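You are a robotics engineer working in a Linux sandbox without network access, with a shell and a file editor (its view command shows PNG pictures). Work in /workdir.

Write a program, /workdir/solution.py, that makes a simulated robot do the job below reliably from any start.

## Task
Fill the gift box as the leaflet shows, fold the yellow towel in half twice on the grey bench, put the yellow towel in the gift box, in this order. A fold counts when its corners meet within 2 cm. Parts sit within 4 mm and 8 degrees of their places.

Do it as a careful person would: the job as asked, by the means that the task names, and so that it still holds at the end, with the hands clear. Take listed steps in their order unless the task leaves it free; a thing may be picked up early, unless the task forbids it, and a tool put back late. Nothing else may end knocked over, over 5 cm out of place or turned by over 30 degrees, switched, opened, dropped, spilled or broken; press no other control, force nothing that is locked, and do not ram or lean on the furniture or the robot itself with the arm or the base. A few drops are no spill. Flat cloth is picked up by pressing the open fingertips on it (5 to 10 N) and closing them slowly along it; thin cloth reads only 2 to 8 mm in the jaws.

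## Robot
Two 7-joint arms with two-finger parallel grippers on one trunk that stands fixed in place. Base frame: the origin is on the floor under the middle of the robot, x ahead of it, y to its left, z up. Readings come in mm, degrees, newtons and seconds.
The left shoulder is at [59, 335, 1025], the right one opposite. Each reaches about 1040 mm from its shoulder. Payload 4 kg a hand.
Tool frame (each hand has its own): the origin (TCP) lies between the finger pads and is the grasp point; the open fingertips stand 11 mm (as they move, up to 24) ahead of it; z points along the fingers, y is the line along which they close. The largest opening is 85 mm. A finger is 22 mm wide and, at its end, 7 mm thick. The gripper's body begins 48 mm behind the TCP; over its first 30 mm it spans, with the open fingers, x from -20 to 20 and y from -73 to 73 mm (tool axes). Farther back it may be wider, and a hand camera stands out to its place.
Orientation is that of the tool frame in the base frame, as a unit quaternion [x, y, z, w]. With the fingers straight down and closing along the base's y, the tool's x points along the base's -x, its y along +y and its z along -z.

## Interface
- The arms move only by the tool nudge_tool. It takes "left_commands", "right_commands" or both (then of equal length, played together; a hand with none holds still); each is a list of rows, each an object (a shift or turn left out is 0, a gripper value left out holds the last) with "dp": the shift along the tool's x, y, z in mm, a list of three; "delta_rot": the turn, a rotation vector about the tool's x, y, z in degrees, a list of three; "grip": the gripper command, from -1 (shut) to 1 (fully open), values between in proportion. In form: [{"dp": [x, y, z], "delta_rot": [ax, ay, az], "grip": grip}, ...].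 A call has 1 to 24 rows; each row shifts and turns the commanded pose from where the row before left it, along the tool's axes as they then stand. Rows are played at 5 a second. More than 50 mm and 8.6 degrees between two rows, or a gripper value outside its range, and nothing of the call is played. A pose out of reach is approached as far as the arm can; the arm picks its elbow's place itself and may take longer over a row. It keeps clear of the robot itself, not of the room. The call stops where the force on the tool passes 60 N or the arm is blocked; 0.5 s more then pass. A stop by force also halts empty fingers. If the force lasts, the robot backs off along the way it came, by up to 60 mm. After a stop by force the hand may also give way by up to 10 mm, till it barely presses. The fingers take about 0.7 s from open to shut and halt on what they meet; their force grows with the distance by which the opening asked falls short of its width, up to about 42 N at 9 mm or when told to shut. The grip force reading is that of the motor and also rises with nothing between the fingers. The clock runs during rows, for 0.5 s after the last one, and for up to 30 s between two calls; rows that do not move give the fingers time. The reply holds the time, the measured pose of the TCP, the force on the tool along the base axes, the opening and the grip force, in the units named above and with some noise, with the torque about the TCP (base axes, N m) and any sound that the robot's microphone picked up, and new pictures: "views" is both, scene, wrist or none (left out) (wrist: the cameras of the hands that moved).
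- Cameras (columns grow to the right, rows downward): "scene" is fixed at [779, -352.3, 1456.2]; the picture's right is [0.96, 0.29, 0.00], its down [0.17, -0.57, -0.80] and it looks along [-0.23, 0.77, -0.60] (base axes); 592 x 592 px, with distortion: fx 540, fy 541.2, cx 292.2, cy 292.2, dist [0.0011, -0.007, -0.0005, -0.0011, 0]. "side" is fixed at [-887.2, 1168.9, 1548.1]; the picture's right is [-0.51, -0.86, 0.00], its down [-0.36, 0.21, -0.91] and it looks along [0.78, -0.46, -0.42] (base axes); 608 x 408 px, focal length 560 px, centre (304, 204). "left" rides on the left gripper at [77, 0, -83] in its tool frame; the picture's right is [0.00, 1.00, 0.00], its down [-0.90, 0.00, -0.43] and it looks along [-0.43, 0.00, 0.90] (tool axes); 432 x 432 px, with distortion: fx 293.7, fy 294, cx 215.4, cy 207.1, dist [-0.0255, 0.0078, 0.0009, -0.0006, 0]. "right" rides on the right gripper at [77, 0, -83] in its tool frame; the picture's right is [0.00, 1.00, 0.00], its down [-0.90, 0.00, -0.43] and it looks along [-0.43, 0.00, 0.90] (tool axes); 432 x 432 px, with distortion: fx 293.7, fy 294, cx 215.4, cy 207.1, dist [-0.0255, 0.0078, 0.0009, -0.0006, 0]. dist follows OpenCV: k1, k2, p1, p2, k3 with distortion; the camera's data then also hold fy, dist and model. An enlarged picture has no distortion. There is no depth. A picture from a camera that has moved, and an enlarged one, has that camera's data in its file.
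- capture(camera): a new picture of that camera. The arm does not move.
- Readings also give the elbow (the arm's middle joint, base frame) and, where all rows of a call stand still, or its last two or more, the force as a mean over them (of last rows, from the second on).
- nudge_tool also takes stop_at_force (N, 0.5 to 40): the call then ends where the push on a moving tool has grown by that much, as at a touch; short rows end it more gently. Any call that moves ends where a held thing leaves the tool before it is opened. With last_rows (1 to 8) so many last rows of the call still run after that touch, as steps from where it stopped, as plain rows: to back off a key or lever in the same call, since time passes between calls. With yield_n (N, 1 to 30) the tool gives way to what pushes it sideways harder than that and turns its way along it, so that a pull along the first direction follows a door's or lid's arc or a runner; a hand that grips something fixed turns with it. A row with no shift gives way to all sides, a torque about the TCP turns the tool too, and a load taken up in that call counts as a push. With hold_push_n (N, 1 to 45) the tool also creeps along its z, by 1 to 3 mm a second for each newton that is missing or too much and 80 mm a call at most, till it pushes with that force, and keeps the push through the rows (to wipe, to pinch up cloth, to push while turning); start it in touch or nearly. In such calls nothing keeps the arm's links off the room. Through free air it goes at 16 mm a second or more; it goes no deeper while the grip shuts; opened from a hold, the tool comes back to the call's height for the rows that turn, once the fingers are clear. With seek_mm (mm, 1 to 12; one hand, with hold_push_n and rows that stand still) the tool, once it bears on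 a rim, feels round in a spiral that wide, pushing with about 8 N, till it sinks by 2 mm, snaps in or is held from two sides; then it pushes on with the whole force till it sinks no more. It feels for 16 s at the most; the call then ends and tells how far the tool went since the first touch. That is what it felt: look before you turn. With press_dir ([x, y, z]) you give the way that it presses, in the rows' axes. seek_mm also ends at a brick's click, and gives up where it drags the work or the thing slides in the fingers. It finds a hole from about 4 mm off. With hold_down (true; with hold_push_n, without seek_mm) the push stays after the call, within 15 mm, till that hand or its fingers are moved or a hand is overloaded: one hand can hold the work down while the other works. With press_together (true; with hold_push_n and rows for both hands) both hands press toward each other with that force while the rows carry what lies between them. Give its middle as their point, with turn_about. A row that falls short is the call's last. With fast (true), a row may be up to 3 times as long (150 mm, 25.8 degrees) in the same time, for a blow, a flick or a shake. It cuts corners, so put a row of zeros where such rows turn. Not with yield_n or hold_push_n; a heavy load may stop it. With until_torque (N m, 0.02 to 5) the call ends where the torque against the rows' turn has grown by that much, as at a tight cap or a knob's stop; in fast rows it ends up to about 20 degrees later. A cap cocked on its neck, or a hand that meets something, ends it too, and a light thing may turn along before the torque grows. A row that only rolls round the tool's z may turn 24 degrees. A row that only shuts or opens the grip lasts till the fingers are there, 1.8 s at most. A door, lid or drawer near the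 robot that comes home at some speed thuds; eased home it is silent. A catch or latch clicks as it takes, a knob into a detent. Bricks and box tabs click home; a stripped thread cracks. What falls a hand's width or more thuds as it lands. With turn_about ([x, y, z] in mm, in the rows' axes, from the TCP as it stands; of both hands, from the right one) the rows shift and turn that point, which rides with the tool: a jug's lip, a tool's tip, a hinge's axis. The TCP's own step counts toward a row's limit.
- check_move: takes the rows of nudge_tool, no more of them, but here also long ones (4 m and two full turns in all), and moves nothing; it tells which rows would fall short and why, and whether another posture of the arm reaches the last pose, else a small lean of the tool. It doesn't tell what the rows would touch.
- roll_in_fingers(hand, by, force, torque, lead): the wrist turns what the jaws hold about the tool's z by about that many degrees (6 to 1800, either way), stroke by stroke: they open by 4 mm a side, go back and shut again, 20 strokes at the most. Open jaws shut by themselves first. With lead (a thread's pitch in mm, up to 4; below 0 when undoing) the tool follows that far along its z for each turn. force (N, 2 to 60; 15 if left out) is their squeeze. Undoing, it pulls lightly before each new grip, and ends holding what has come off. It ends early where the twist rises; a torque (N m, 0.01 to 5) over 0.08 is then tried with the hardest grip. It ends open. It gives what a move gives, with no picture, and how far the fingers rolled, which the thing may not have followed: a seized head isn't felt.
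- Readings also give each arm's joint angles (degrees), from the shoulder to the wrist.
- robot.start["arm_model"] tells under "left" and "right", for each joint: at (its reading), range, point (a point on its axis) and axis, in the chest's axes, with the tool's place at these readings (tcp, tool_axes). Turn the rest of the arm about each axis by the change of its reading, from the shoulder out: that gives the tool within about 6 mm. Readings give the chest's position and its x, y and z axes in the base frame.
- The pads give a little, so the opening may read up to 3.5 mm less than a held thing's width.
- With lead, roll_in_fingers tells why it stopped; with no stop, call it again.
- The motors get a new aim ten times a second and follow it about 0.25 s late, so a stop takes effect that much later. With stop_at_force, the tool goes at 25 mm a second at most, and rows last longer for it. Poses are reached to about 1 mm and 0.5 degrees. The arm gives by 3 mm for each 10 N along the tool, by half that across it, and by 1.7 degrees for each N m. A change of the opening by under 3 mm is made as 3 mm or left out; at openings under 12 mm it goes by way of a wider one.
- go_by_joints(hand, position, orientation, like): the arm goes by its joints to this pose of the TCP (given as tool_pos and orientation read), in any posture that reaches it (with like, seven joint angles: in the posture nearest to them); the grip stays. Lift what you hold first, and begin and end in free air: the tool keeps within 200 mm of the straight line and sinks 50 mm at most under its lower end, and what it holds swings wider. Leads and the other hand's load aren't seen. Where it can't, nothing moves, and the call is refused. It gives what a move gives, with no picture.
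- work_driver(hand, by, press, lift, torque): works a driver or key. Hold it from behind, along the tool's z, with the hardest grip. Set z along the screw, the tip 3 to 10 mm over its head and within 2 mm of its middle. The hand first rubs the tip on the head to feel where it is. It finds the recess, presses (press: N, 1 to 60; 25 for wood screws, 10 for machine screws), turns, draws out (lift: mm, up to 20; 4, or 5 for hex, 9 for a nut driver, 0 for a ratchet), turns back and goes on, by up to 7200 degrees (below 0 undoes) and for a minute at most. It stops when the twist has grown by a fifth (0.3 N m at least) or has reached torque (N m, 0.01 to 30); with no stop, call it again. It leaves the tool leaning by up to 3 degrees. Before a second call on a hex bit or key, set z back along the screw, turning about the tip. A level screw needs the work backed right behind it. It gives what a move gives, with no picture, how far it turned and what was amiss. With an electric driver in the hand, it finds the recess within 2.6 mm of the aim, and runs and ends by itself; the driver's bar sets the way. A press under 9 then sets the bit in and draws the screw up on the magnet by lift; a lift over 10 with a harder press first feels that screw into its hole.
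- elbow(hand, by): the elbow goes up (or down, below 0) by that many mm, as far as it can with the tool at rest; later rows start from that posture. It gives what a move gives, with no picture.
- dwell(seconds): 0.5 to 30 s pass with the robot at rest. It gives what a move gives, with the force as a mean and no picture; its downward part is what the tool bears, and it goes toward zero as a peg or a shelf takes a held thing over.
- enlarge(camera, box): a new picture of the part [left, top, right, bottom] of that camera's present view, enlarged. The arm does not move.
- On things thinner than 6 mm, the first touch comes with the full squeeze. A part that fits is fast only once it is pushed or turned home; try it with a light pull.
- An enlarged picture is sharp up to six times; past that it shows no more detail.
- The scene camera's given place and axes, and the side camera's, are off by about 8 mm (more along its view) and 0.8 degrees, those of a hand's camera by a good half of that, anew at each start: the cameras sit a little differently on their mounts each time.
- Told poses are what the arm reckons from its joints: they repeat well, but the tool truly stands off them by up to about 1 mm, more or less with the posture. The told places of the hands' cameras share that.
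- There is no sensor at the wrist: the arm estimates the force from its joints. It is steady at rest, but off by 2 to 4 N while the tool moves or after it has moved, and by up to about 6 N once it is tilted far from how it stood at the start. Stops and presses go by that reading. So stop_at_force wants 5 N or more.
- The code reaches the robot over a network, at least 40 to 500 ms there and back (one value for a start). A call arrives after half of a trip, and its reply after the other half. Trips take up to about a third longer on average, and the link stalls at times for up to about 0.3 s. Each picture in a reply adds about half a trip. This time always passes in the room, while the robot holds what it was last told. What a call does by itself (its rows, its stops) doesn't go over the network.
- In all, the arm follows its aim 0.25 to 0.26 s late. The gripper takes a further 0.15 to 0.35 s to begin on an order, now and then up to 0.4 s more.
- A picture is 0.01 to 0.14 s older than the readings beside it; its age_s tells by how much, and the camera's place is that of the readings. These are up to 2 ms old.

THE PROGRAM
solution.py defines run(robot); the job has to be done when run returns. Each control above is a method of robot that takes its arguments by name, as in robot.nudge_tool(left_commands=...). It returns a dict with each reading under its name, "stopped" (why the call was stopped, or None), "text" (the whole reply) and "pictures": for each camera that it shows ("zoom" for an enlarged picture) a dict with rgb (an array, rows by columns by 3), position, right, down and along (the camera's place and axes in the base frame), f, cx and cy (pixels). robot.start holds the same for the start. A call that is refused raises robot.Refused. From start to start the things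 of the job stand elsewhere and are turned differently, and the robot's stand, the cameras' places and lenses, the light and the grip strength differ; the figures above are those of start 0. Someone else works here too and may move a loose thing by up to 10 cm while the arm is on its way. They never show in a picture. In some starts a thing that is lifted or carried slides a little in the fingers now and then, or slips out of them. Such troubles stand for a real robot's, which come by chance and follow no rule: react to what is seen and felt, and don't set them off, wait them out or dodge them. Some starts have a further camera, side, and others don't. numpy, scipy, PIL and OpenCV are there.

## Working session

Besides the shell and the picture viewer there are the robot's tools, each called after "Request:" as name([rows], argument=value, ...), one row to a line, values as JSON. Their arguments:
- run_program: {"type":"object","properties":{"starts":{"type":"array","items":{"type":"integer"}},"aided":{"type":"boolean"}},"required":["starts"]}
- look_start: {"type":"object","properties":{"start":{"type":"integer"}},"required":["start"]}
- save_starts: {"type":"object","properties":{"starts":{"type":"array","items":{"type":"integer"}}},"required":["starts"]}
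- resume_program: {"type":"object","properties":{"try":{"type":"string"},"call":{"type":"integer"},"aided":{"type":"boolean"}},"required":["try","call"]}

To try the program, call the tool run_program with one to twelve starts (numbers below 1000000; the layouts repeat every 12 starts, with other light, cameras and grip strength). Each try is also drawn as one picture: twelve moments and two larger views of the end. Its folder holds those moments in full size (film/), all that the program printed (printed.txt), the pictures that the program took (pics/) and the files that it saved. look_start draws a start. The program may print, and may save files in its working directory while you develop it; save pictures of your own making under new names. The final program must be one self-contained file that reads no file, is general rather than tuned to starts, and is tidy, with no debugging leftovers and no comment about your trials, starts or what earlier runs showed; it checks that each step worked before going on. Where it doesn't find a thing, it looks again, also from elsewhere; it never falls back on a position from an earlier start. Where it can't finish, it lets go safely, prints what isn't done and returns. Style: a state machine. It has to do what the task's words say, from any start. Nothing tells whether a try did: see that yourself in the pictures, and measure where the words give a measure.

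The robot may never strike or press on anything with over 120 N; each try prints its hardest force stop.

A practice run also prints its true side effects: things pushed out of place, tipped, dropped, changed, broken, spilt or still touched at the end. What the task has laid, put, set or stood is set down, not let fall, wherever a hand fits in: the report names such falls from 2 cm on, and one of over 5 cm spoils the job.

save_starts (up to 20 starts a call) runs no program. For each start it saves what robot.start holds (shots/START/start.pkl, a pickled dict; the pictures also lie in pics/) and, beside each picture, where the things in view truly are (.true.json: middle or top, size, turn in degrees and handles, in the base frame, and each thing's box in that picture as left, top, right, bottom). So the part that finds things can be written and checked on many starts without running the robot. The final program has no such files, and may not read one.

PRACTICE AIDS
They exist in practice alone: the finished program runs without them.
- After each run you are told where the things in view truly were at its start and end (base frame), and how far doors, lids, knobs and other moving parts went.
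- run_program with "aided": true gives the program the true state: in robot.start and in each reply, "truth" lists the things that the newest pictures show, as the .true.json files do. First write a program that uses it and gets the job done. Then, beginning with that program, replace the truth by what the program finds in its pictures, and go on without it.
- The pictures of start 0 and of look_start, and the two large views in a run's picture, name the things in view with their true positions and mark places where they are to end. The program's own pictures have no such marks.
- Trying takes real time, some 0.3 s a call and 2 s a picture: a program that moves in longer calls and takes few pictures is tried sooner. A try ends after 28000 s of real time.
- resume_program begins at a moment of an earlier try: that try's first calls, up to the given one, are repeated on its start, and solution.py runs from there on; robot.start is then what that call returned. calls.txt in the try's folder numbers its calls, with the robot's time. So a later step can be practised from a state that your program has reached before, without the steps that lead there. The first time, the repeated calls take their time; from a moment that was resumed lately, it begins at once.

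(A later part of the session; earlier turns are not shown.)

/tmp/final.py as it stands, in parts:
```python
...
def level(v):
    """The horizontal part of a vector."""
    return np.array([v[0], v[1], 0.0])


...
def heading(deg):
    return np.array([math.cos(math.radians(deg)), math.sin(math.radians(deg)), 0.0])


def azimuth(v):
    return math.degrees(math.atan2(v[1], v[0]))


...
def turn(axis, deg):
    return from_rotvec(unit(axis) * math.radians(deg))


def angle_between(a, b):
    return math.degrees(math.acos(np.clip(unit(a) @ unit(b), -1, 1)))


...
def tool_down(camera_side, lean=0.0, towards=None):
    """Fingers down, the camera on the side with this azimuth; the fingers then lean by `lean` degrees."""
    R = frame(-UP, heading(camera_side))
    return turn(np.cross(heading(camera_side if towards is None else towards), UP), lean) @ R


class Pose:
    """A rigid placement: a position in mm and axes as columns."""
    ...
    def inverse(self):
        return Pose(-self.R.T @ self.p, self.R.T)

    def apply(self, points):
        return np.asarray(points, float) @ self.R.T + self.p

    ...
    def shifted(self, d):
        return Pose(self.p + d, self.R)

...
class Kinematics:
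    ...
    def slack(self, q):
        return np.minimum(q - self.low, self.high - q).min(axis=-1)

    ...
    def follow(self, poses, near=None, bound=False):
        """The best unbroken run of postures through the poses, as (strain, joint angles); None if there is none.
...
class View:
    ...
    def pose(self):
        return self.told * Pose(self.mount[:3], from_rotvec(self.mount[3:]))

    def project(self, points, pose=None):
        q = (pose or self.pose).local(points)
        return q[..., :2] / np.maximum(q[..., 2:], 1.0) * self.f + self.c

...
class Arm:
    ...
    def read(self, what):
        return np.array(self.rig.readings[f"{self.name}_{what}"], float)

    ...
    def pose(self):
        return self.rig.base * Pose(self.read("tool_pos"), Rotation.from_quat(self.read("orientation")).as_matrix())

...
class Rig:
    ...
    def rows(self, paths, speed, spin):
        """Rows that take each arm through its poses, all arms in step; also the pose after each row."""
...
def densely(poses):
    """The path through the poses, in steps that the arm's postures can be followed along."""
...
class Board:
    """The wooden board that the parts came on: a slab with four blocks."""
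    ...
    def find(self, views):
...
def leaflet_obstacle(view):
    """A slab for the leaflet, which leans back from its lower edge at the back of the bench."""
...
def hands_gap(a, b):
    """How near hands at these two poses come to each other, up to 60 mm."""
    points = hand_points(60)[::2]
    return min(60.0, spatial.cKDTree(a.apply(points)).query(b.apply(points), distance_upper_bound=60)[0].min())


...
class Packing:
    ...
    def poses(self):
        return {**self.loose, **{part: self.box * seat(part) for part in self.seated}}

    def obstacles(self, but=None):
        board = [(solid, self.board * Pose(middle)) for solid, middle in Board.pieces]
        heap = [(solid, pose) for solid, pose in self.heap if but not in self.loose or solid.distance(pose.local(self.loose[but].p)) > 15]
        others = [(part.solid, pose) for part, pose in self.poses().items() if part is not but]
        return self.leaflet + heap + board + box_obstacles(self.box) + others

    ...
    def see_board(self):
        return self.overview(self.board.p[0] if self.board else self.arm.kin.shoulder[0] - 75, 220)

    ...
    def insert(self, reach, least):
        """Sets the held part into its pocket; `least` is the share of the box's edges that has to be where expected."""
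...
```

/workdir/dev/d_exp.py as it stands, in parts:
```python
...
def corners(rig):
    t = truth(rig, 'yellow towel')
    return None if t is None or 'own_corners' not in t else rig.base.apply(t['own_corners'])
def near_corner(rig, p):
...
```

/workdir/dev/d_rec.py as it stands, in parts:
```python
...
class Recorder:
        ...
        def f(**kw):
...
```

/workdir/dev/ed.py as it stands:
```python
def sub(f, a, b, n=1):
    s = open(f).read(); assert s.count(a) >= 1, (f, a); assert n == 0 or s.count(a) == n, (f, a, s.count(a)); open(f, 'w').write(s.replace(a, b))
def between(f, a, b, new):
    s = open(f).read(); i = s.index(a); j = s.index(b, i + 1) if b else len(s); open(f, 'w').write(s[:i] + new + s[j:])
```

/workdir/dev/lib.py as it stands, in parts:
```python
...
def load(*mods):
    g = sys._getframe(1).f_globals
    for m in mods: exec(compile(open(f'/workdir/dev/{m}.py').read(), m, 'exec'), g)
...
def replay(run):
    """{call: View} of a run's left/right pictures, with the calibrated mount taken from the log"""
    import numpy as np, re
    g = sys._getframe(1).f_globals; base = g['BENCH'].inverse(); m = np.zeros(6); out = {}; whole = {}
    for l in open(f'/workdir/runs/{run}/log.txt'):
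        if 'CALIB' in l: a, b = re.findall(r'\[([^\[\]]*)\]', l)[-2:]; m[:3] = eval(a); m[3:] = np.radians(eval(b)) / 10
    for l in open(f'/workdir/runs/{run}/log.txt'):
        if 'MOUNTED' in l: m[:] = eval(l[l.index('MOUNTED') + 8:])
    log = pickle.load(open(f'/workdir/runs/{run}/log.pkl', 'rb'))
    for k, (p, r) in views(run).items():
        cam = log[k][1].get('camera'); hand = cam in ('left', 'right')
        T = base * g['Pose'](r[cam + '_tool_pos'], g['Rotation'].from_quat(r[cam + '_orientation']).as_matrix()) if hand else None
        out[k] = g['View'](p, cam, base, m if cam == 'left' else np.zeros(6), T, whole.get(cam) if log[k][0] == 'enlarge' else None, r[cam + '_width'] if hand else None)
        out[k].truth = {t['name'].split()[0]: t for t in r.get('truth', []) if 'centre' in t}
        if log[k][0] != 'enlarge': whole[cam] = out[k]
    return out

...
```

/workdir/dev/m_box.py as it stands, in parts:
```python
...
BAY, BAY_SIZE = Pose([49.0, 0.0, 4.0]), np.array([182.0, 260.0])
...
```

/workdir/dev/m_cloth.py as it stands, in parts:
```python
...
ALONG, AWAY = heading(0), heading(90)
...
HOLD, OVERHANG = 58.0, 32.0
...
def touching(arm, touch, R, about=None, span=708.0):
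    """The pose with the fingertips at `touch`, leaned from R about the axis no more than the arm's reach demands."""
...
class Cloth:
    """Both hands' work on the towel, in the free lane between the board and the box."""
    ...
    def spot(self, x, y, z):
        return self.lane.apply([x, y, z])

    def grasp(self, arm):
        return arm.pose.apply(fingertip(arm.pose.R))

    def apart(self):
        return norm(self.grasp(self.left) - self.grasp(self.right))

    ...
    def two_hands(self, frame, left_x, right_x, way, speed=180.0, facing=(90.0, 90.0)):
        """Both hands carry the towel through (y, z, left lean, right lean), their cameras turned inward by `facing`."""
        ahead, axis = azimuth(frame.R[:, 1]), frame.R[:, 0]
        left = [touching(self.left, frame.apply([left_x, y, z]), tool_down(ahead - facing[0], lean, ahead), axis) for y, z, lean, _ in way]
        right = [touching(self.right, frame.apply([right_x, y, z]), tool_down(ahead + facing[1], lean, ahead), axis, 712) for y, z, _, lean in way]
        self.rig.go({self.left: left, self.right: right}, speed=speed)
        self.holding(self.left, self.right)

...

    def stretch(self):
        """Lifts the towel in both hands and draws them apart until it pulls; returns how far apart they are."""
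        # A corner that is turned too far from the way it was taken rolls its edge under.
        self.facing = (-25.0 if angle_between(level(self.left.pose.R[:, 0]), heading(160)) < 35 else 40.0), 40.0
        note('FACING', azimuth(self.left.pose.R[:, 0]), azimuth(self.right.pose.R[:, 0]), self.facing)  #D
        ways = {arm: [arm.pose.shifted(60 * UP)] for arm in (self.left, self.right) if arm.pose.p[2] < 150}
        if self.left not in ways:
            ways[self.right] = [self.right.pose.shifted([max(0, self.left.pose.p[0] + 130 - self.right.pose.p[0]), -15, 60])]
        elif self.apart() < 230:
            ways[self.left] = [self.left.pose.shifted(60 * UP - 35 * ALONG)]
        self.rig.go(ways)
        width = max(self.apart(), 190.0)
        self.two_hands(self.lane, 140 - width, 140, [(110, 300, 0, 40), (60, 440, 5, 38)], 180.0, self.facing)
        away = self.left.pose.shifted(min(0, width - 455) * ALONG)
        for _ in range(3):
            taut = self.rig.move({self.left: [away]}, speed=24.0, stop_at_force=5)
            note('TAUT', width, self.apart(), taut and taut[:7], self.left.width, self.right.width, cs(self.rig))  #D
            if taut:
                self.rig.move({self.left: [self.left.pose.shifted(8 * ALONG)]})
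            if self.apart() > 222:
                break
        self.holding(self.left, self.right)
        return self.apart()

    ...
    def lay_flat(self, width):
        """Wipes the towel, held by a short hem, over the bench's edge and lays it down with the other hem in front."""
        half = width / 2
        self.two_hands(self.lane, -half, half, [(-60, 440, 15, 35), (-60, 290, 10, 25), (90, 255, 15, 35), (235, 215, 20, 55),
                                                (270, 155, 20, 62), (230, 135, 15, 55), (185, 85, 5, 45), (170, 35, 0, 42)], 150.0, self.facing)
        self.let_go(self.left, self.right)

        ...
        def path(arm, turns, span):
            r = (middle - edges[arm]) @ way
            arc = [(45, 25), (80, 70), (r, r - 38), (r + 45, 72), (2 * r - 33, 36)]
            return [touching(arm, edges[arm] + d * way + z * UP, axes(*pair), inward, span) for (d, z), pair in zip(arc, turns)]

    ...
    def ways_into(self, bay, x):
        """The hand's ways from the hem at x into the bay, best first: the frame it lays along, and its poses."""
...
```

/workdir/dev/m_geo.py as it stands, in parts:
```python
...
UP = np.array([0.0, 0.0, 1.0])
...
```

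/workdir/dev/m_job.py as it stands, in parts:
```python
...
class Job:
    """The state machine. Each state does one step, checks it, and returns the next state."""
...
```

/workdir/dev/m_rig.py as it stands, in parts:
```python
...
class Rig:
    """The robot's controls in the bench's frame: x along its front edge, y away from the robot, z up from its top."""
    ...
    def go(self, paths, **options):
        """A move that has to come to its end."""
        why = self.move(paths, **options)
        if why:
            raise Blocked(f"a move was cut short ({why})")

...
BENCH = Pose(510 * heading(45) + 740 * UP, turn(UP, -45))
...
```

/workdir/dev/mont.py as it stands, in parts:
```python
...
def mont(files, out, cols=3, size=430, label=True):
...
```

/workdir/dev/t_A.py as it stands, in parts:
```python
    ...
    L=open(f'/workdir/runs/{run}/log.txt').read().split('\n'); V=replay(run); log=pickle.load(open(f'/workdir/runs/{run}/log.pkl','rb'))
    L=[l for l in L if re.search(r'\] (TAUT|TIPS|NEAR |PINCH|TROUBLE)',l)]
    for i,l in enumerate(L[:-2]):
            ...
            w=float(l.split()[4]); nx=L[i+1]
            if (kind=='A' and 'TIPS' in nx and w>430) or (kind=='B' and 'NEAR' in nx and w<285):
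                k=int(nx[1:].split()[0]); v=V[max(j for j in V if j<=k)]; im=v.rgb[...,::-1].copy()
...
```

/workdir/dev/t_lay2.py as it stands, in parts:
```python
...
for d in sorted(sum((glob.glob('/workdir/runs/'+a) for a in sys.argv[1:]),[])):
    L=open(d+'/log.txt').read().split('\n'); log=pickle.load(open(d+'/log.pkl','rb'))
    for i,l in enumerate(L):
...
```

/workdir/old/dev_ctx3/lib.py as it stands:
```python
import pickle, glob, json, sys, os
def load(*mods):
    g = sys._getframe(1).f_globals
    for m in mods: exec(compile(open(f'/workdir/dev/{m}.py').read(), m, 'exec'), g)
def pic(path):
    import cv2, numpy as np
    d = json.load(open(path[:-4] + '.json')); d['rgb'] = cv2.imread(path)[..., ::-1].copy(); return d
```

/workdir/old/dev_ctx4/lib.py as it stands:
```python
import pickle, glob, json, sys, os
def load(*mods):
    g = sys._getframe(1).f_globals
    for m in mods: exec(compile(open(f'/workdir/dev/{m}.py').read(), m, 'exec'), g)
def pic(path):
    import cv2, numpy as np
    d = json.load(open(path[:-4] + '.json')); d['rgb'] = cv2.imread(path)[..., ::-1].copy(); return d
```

```bash
cd /workdir/dev; sed -i '/ZOOM[23]/d' m_job.py; cat > d_towel.py <<'E'

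def _choose(self):
    if self.towel_in:
        self.towel_in, self.cloth, self.folds = False, self.kept, 0
        return self.take_out
    p = self.packing; view = p.see_board(); p.board = Board().find([view]); p.leaflet = leaflet_obstacle(view)
    self.kept = self.cloth = Cloth(self.rig, p.box, p.board, p.obstacles())
    return self.look_at_towel
Job.choose = Job.check_parts = _choose
REAL_LIMIT = 1800
E
cat > t_feas.py <<'E'
from lib import *
import time
load('m_geo','m_kin','m_rig','d_exp','m_col','m_out','m_box','m_part','m_hand','m_plan','m_pack','m_cloth')
note=lambda *a:None
log=pickle.load(open('/workdir/runs/051_start126/log.pkl','rb'))
class R: start={**log[0][2],'pictures':{}}
rig=Rig(R,BENCH); acc={}
for n,k,r in log[:421]: acc.update(r)
rig.readings.update(acc); arm=rig.left
got=[]
rig.go=lambda paths,**k: got.append(paths)
for bx,by,rot in ((339.3,197.9,78.3),(425.7,174.8,-1.2),(332.1,192.6,173.9),(380.7,202,65.3),(266.1,192.4,108.2),(377.9,213.1,-171.9),(404.4,199.4,19.6),(426.6,200.6,66.2),(343.1,204.6,-1),(404.8,230.5,90.1),(393.9,196.9,-19)):
    box=Pose([bx,by,0],turn(UP,rot)); c=Cloth(rig,box,Pose([-330,180,0]),[]); c.holding=lambda *a:0; c.let_go=lambda *a:0; got.clear()
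    c.facing=(-25,40); c.two_hands(c.lane,-100,140,[(110, 300, 0, 40), (60, 440, 5, 38)],180,c.facing); c.lay_flat(240)
    P=[touching(arm,c.spot(50,80,0),tool_down(150,-15))]+sum((g[arm] for g in got),[]); f=arm.kin.follow(densely(P))
    got.clear(); c.two_hands(c.lane*Pose([-11,50,0]),-126,126,[(222, 180, -15, 62),(190, 185, -15, 55), (160, 178, -10, 45), (122, 156, 0, 35),(75,92,0,25),(45,48,0,20)])
    g=[a.kin.follow(densely(got[0][a])) for a in (rig.left,rig.right)]; gap=min(hands_gap(a,b) for a,b in zip(got[0][rig.left],got[0][rig.right]))
    t=time.time(); w=c.ways_into(box*BAY,c.edge.p[0]-73+HOLD); e,ps=w[0]
    print(round(c.lane.p[0]),f and (round(f[0]),round(arm.kin.slack(f[1]).min())),[x and round(arm.kin.slack(x[1]).min()) for x in g],round(gap),[round(angle_between(p.R[:,2],-UP)) for p in got[0][rig.right]],len(w),round(azimuth(e.R[:,0])),[round(np.degrees(np.arccos(p.R[2,1]*np.sign(ps[-1].R[2,1])))) for p in ps[6:]],[round(np.degrees(np.arcsin(p.R[2,0]))) for p in ps[6:]],round(time.time()-t,1))
E
python3 t_feas.py
```

```text
-10 (21, 19) [19, 29] 48 [62, 55, 45, 37, 26, 20] 19 -102 [81, 62, 60, 60, 60, 58, 55] [-32, -26, -26, -26, -26, -25, -24] 2.8
78 (22, 19) [23, 33] 48 [62, 55, 45, 35, 25, 20] 19 -1 [61, 57, 59, 60, 60, 58, 55] [17, 10, 9, 9, 9, 8, 8] 3.0
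-10 (21, 19) [19, 29] 48 [62, 55, 45, 37, 26, 20] 19 -6 [74, 62, 60, 60, 60, 58, 55] [3, 0, 0, 0, 0, 0, 0] 2.1
-3 (21, 19) [19, 28] 48 [62, 55, 45, 36, 26, 20] 20 -115 [80, 62, 60, 60, 60, 58, 55] [-33, -26, -26, -26, -26, -25, -24] 2.6
-66 (21, 19) [18, 27] 49 [64, 55, 48, 40, 29, 23] 6 -72 [82, 62, 60, 60, 60, 58, 55] [-31, -26, -26, -26, -26, -25, -24] 1.8
24 (22, 19) [20, 28] 48 [62, 55, 45, 35, 25, 20] 23 8 [78, 62, 60, 60, 60, 58, 55] [13, 9, 9, 9, 9, 8, 8] 2.3
26 (22, 19) [20, 28] 48 [62, 55, 45, 35, 25, 20] 13 20 [62, 54, 55, 58, 60, 58, 55] [20, 12, 10, 9, 9, 8, 8] 2.9
45 (22, 19) [21, 30] 48 [62, 55, 45, 35, 25, 20] 21 -114 [71, 62, 60, 60, 60, 58, 55] [-34, -26, -26, -26, -26, -25, -24] 2.7
-4 (21, 19) [19, 28] 48 [62, 55, 45, 36, 26, 20] 16 -1 [60, 60, 60, 60, 60, 58, 55] [8, 1, 0, 0, 0, 0, 0] 2.2
70 (22, 19) [22, 32] 48 [62, 55, 45, 35, 25, 20] 23 -90 [64, 62, 60, 60, 60, 58, 55] [-32, -26, -26, -26, -26, -25, -24] 2.7
13 (22, 19) [19, 29] 48 [62, 55, 45, 36, 25, 20] 16 -19 [55, 57, 59, 60, 60, 58, 55] [7, 1, 0, 0, 0, 0, 0] 2.4
```

```bash
cd /workdir/dev; grep -H -A3 "TAUT" /workdir/runs/04[4789]_*/log.txt /workdir/runs/051_*/log.txt | grep "TAUT" | awk '$5>340 && $5<400 {print $1,$5}' | sed 's/.*runs\///; s/\/log.txt//' | tr '\n' ' '; for r in 051_start123; do grep -n "TAUT\|TIPS" /workdir/runs/$r/log.txt | grep -A1 "TAUT [0-9.]* 37" | cut -c1-200; done
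```

```text
044_start60:[484 373.5 048_start87:[228 351.0 048_start95:[177 370.2 049_start108:[345 364.7 049_start108:[439 379.2 049_start115:[519 369.8 049_start115:[552 386.2 049_start116:[577 377.0 049_start118:[427 378.9 049_start118:[460 371.3 051_start123:[497 377.8 741:[497 862.1] TAUT 244.7 377.8 stopped 3.7 4.4 [[136,42,440],[-247,65,441],[-239,108,199],[149,21,252]]
749:[504 876.1] TIPS (208,133 f0.4 d171 c3[-7, 3, -1])
```

```bash
cd /workdir/dev; sed "s/(kind=='A' and 'TIPS' in nx and w>430)/(kind=='L' and 'TIPS' in nx and 340<w<400)/" t_A.py > t_L.py; python3 t_L.py L 5 360 048_start87 048_start95 049_start108 049_start115 049_start116 049_start118 051_start123
```

```text
(no output)
```

View /workdir/v/a.png

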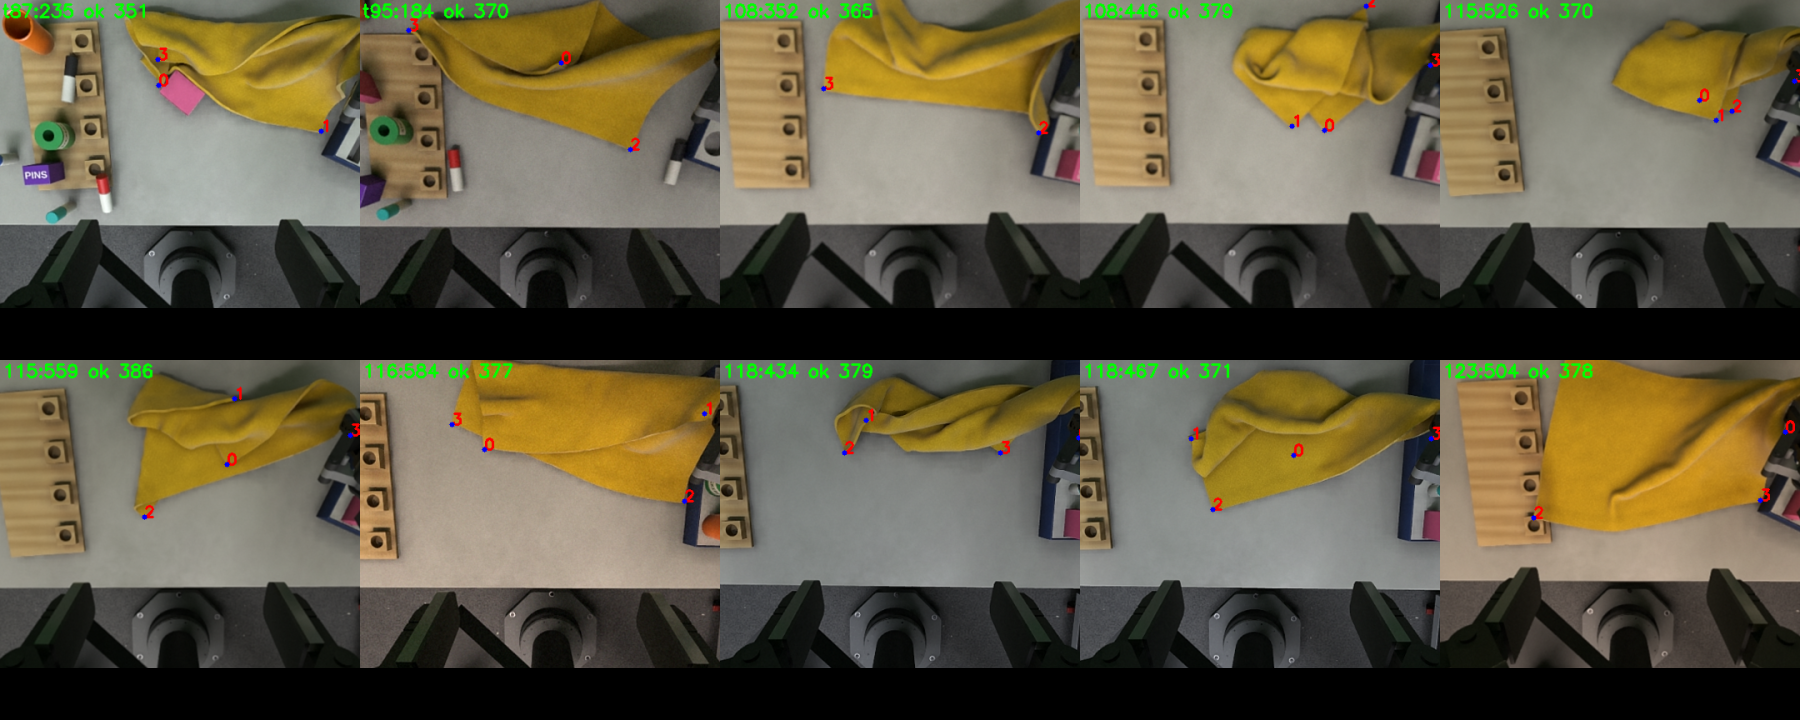

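```bash
cd /workdir/dev; cat > t_W.py <<'E'
from lib import *
import re
load('m_geo','m_kin','m_rig','d_exp','m_col','m_out','m_box','m_part','m_hand'); from mont import mont
ims=[]; base=BENCH.inverse()
for run in sys.argv[3:]:
    L=open(f'/workdir/runs/{run}/log.txt').read().split('\n'); V=replay(run); log=pickle.load(open(f'/workdir/runs/{run}/log.pkl','rb'))
    L=[l for l in L if re.search(r'\] (TAUT|TIPS|NEAR |PINCH|TROUBLE)',l)]
    for i,l in enumerate(L[:-2]):
        if 'TAUT' in l and 'TAUT' not in L[i+1] and float(l.split()[4])>430 and 'TIPS' in L[i+1]:
            p=[x for x in L[:i] if 'PINCH right' in x][-1]; k=int(p[1:].split()[0]); kk=max(j for j in V if j<=k and V[j].camera=='right'); v=V[kk]; im=v.rgb[...,::-1].copy()
            ok='PINCH' in L[i+2]; c=int(re.search(r' c(\d)\[',p)[1]); D={0:3,3:0,1:2,2:1}[c]
            H=np.array(eval(l[l.index('[['):]))
            t=[t for t in log[kk][2]['truth'] if t['name']=='yellow towel'][0]; C=base.apply(t['own_corners'])
            for j,q in enumerate(v.project(C)): cv2.putText(im,'D' if j==D else 'C' if j==c else 'B' if j==(D+2)%4 else 'A',tuple(q.astype(int).tolist()),0,.7,(0,0,255),2); cv2.circle(im,tuple(q.astype(int).tolist()),3,(255,0,0),-1)
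            cv2.putText(im,f'{run[-3:]}:{k} {"ok" if ok else "NO"} D{440-H[D,2]} B{440-H[(D+2)%4,2]}',(3,20),0,.7,(0,255,0) if ok else (0,0,255),2); ims.append(im[:340])
mont(ims,'/workdir/v/a.png',int(sys.argv[1]),int(sys.argv[2]))
E
python3 t_W.py 6 300 051_start123 051_start125 051_start127 051_start120 051_start129 051_start130 051_start131 051_start121 051_start122 051_start124
```

```text
(no output)
```

View /workdir/v/a.png

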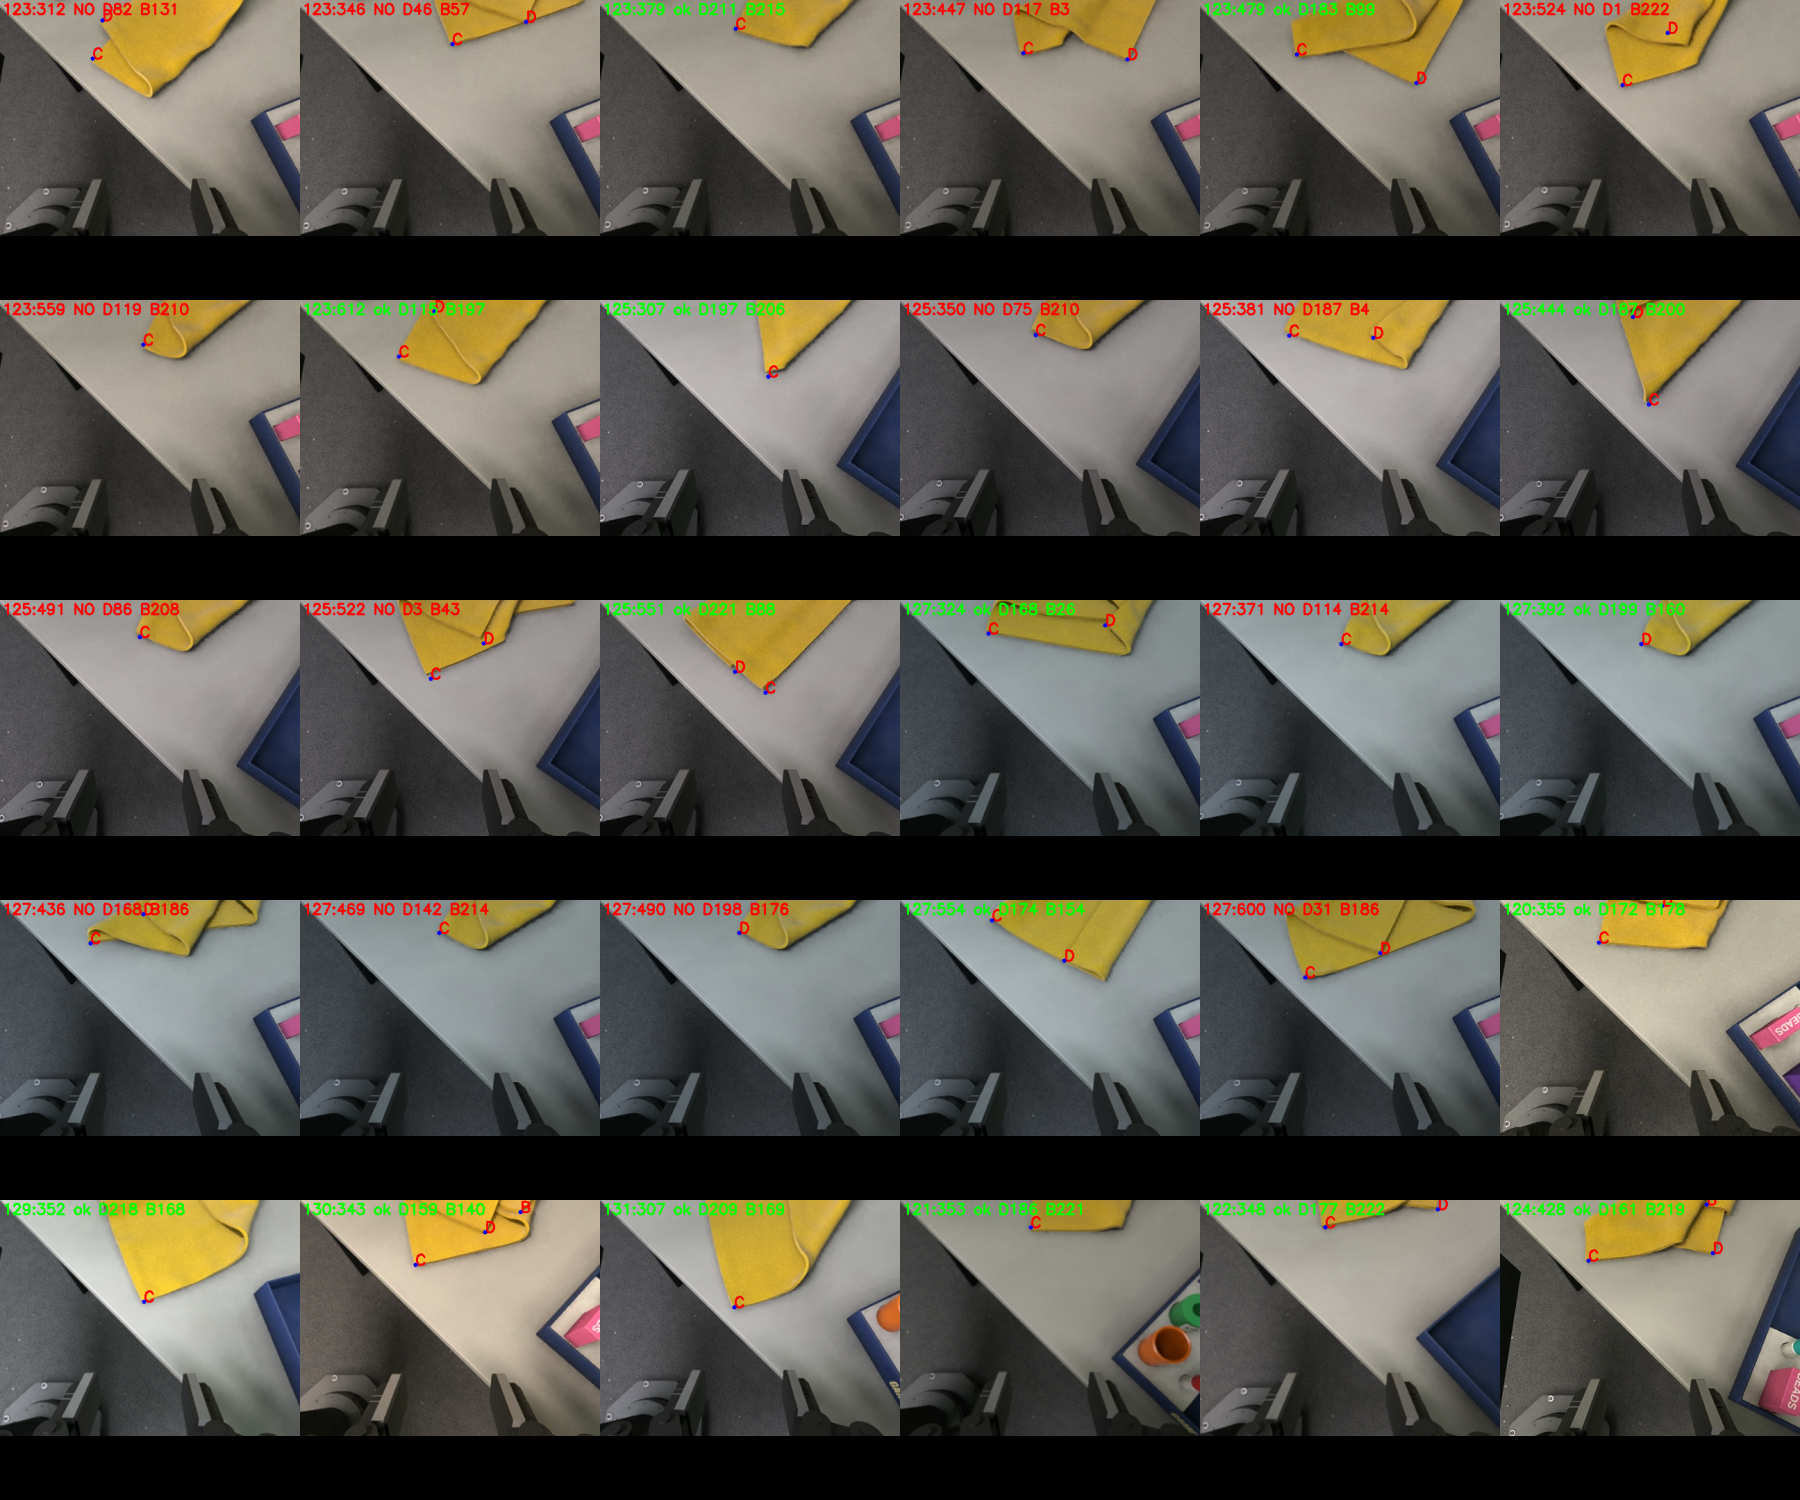

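```bash
cd /workdir/dev; cat > /tmp/e2.py <<'E'
import sys; sys.path.insert(0,'/workdir/dev')
from ed import sub, between
f='/workdir/dev/m_cloth.py'
s=open(f).read()
a=s.index('    def stretch(self):'); b=s.index("        width = max(self.apart(), 190.0)")
s=s[:a]+'''    def swing_round(self):
        """The left hand carries its end high round the right one, so that a flap that lies across the towel falls free."""
        tip, rise = self.grasp(self.right), math.sqrt(max(self.apart(), 190.0) ** 2 - 140.0 ** 2)
        steps = [(tip + z * UP, 140 * heading(bearing) + rise * UP) for z, bearing in ((45, 100), (90, 138), (125, 176))]
        self.rig.go({self.left: [touching(self.left, low + offset, tool_down(60, 8, 90)) for low, offset in steps],
                     self.right: [touching(self.right, low, self.right.pose.R, span=712.0) for low, _ in steps]}, speed=200.0)

    def stretch(self):
        """Lifts the towel in both hands and draws them apart until it pulls; returns how far apart they are."""
        # A corner that is turned too far from the way it was taken rolls its edge under.
        self.facing = (-25.0 if angle_between(level(self.left.pose.R[:, 0]), heading(160)) < 35 else 40.0), 40.0
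        note('FACING', azimuth(self.left.pose.R[:, 0]), azimuth(self.right.pose.R[:, 0]), self.facing, self.apart())  #D
        if self.left.pose.p[2] > 120:
            self.swing_round()
        else:
            self.rig.go({self.left: [self.left.pose.shifted(60 * UP - 35 * ALONG * (self.apart() < 230))],
                         self.right: [self.right.pose.shifted(60 * UP * (self.right.pose.p[2] < 150))]})
'''+s[b:]
open(f,'w').write(s)
E
python3 /tmp/e2.py; cat > t_feas2.py <<'E'
from lib import *
load('m_geo','m_kin','m_rig','d_exp','m_col','m_out','m_box','m_part','m_hand','m_plan','m_pack','m_cloth')
note=lambda *a:None
for run in sorted(glob.glob('/workdir/runs/051_*')+glob.glob('/workdir/runs/049_*')):
    log=pickle.load(open(run+'/log.pkl','rb')); L=open(run+'/log.txt').read().split('\n'); out=[]
    class R: start={**log[0][2],'pictures':{}}
    lane=[float(l.split()[3]) for l in L if 'LANE' in l]
    for l in L:
        if 'STATE spread' not in l: continue
        k=int(l[1:].split()[0]); rig=Rig(R,BENCH)
        for n,kw,r in log[:k+1]: rig.readings.update(r)
        if rig.left.pose.p[2]<=120: continue
        c=Cloth(rig,Pose([400,200,0]),Pose([-330,180,0]),[]); c.lane=Pose([lane[0],0,0]); got=[]; rig.go=lambda paths,**k: got.append(paths); c.holding=lambda *a:0
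        c.swing_round(); w=max(c.apart(),190); c.two_hands(c.lane,140-w,140,[(110,300,0,40)],180,(40,40))
        paths={a:got[0][a]+got[1][a] for a in (rig.left,rig.right)}; rows,poses=rig.rows(paths,200,41)
        gap=min(hands_gap(a,b) for a,b in zip(poses[rig.left][1:],poses[rig.right][1:])); ok=all(a.kin.follow(densely([a.pose,*paths[a]]),a.joints,bound=True) for a in paths)
        out.append(f'{c.apart():.0f}/{hands_gap(rig.left.pose,rig.right.pose):.0f}/{gap:.0f}'+('' if ok else '!!'))
    print(run[-3:],*out)
E
python3 t_feas2.py
```

```text
108 321/60/60 273/60/60 358/60/60 345/60/60 230/60/35
109 360/60/60 257/60/56 275/60/60 368/60/60
110 358/60/60
111 353/60/60
112 331/60/60
113 375/60/60 369/60/60
114
115 352/60/60 368/60/60 370/60/60 241/60/46 236/60/58 350/60/60
116 265/60/60 364/60/60 361/60/60
117 351/60/60
118 255/60/55 363/60/60 341/60/60 229/60/29 239/60/48 351/60/60 353/60/60 282/60/60
119 366/60/60
120 330/60/60
121 354/60/60
122 357/60/60
123 288/60/60 351/60/60 344/60/60 322/60/60 344/60/60 294/60/60 357/60/60 343/60/60
124 356/60/60
125 376/60/60 351/60/60 333/60/60 239/60/60 359/60/60 349/60/60 343/60/60 280/60/60
126 334/60/60
127 333/60/60 358/60/60 338/60/60 350/60/60 203/49/41 317/60/60 362/60/60
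128 330/60/60
129 360/60/60
130 280/60/60
131 376/60/60
```

```bash
cd /workdir/dev; ./mj d_towel.py; python3 -m py_compile /workdir/solution.py && for m in part pack cloth job rig kin out; do cp m_$m.py /tmp/m_${m}_052.py; done; python3 final.py /tmp/final.py
```

```text
unused []
unknown set()
/tmp/final.py 2480 lines, longest 157
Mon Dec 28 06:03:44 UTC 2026
```

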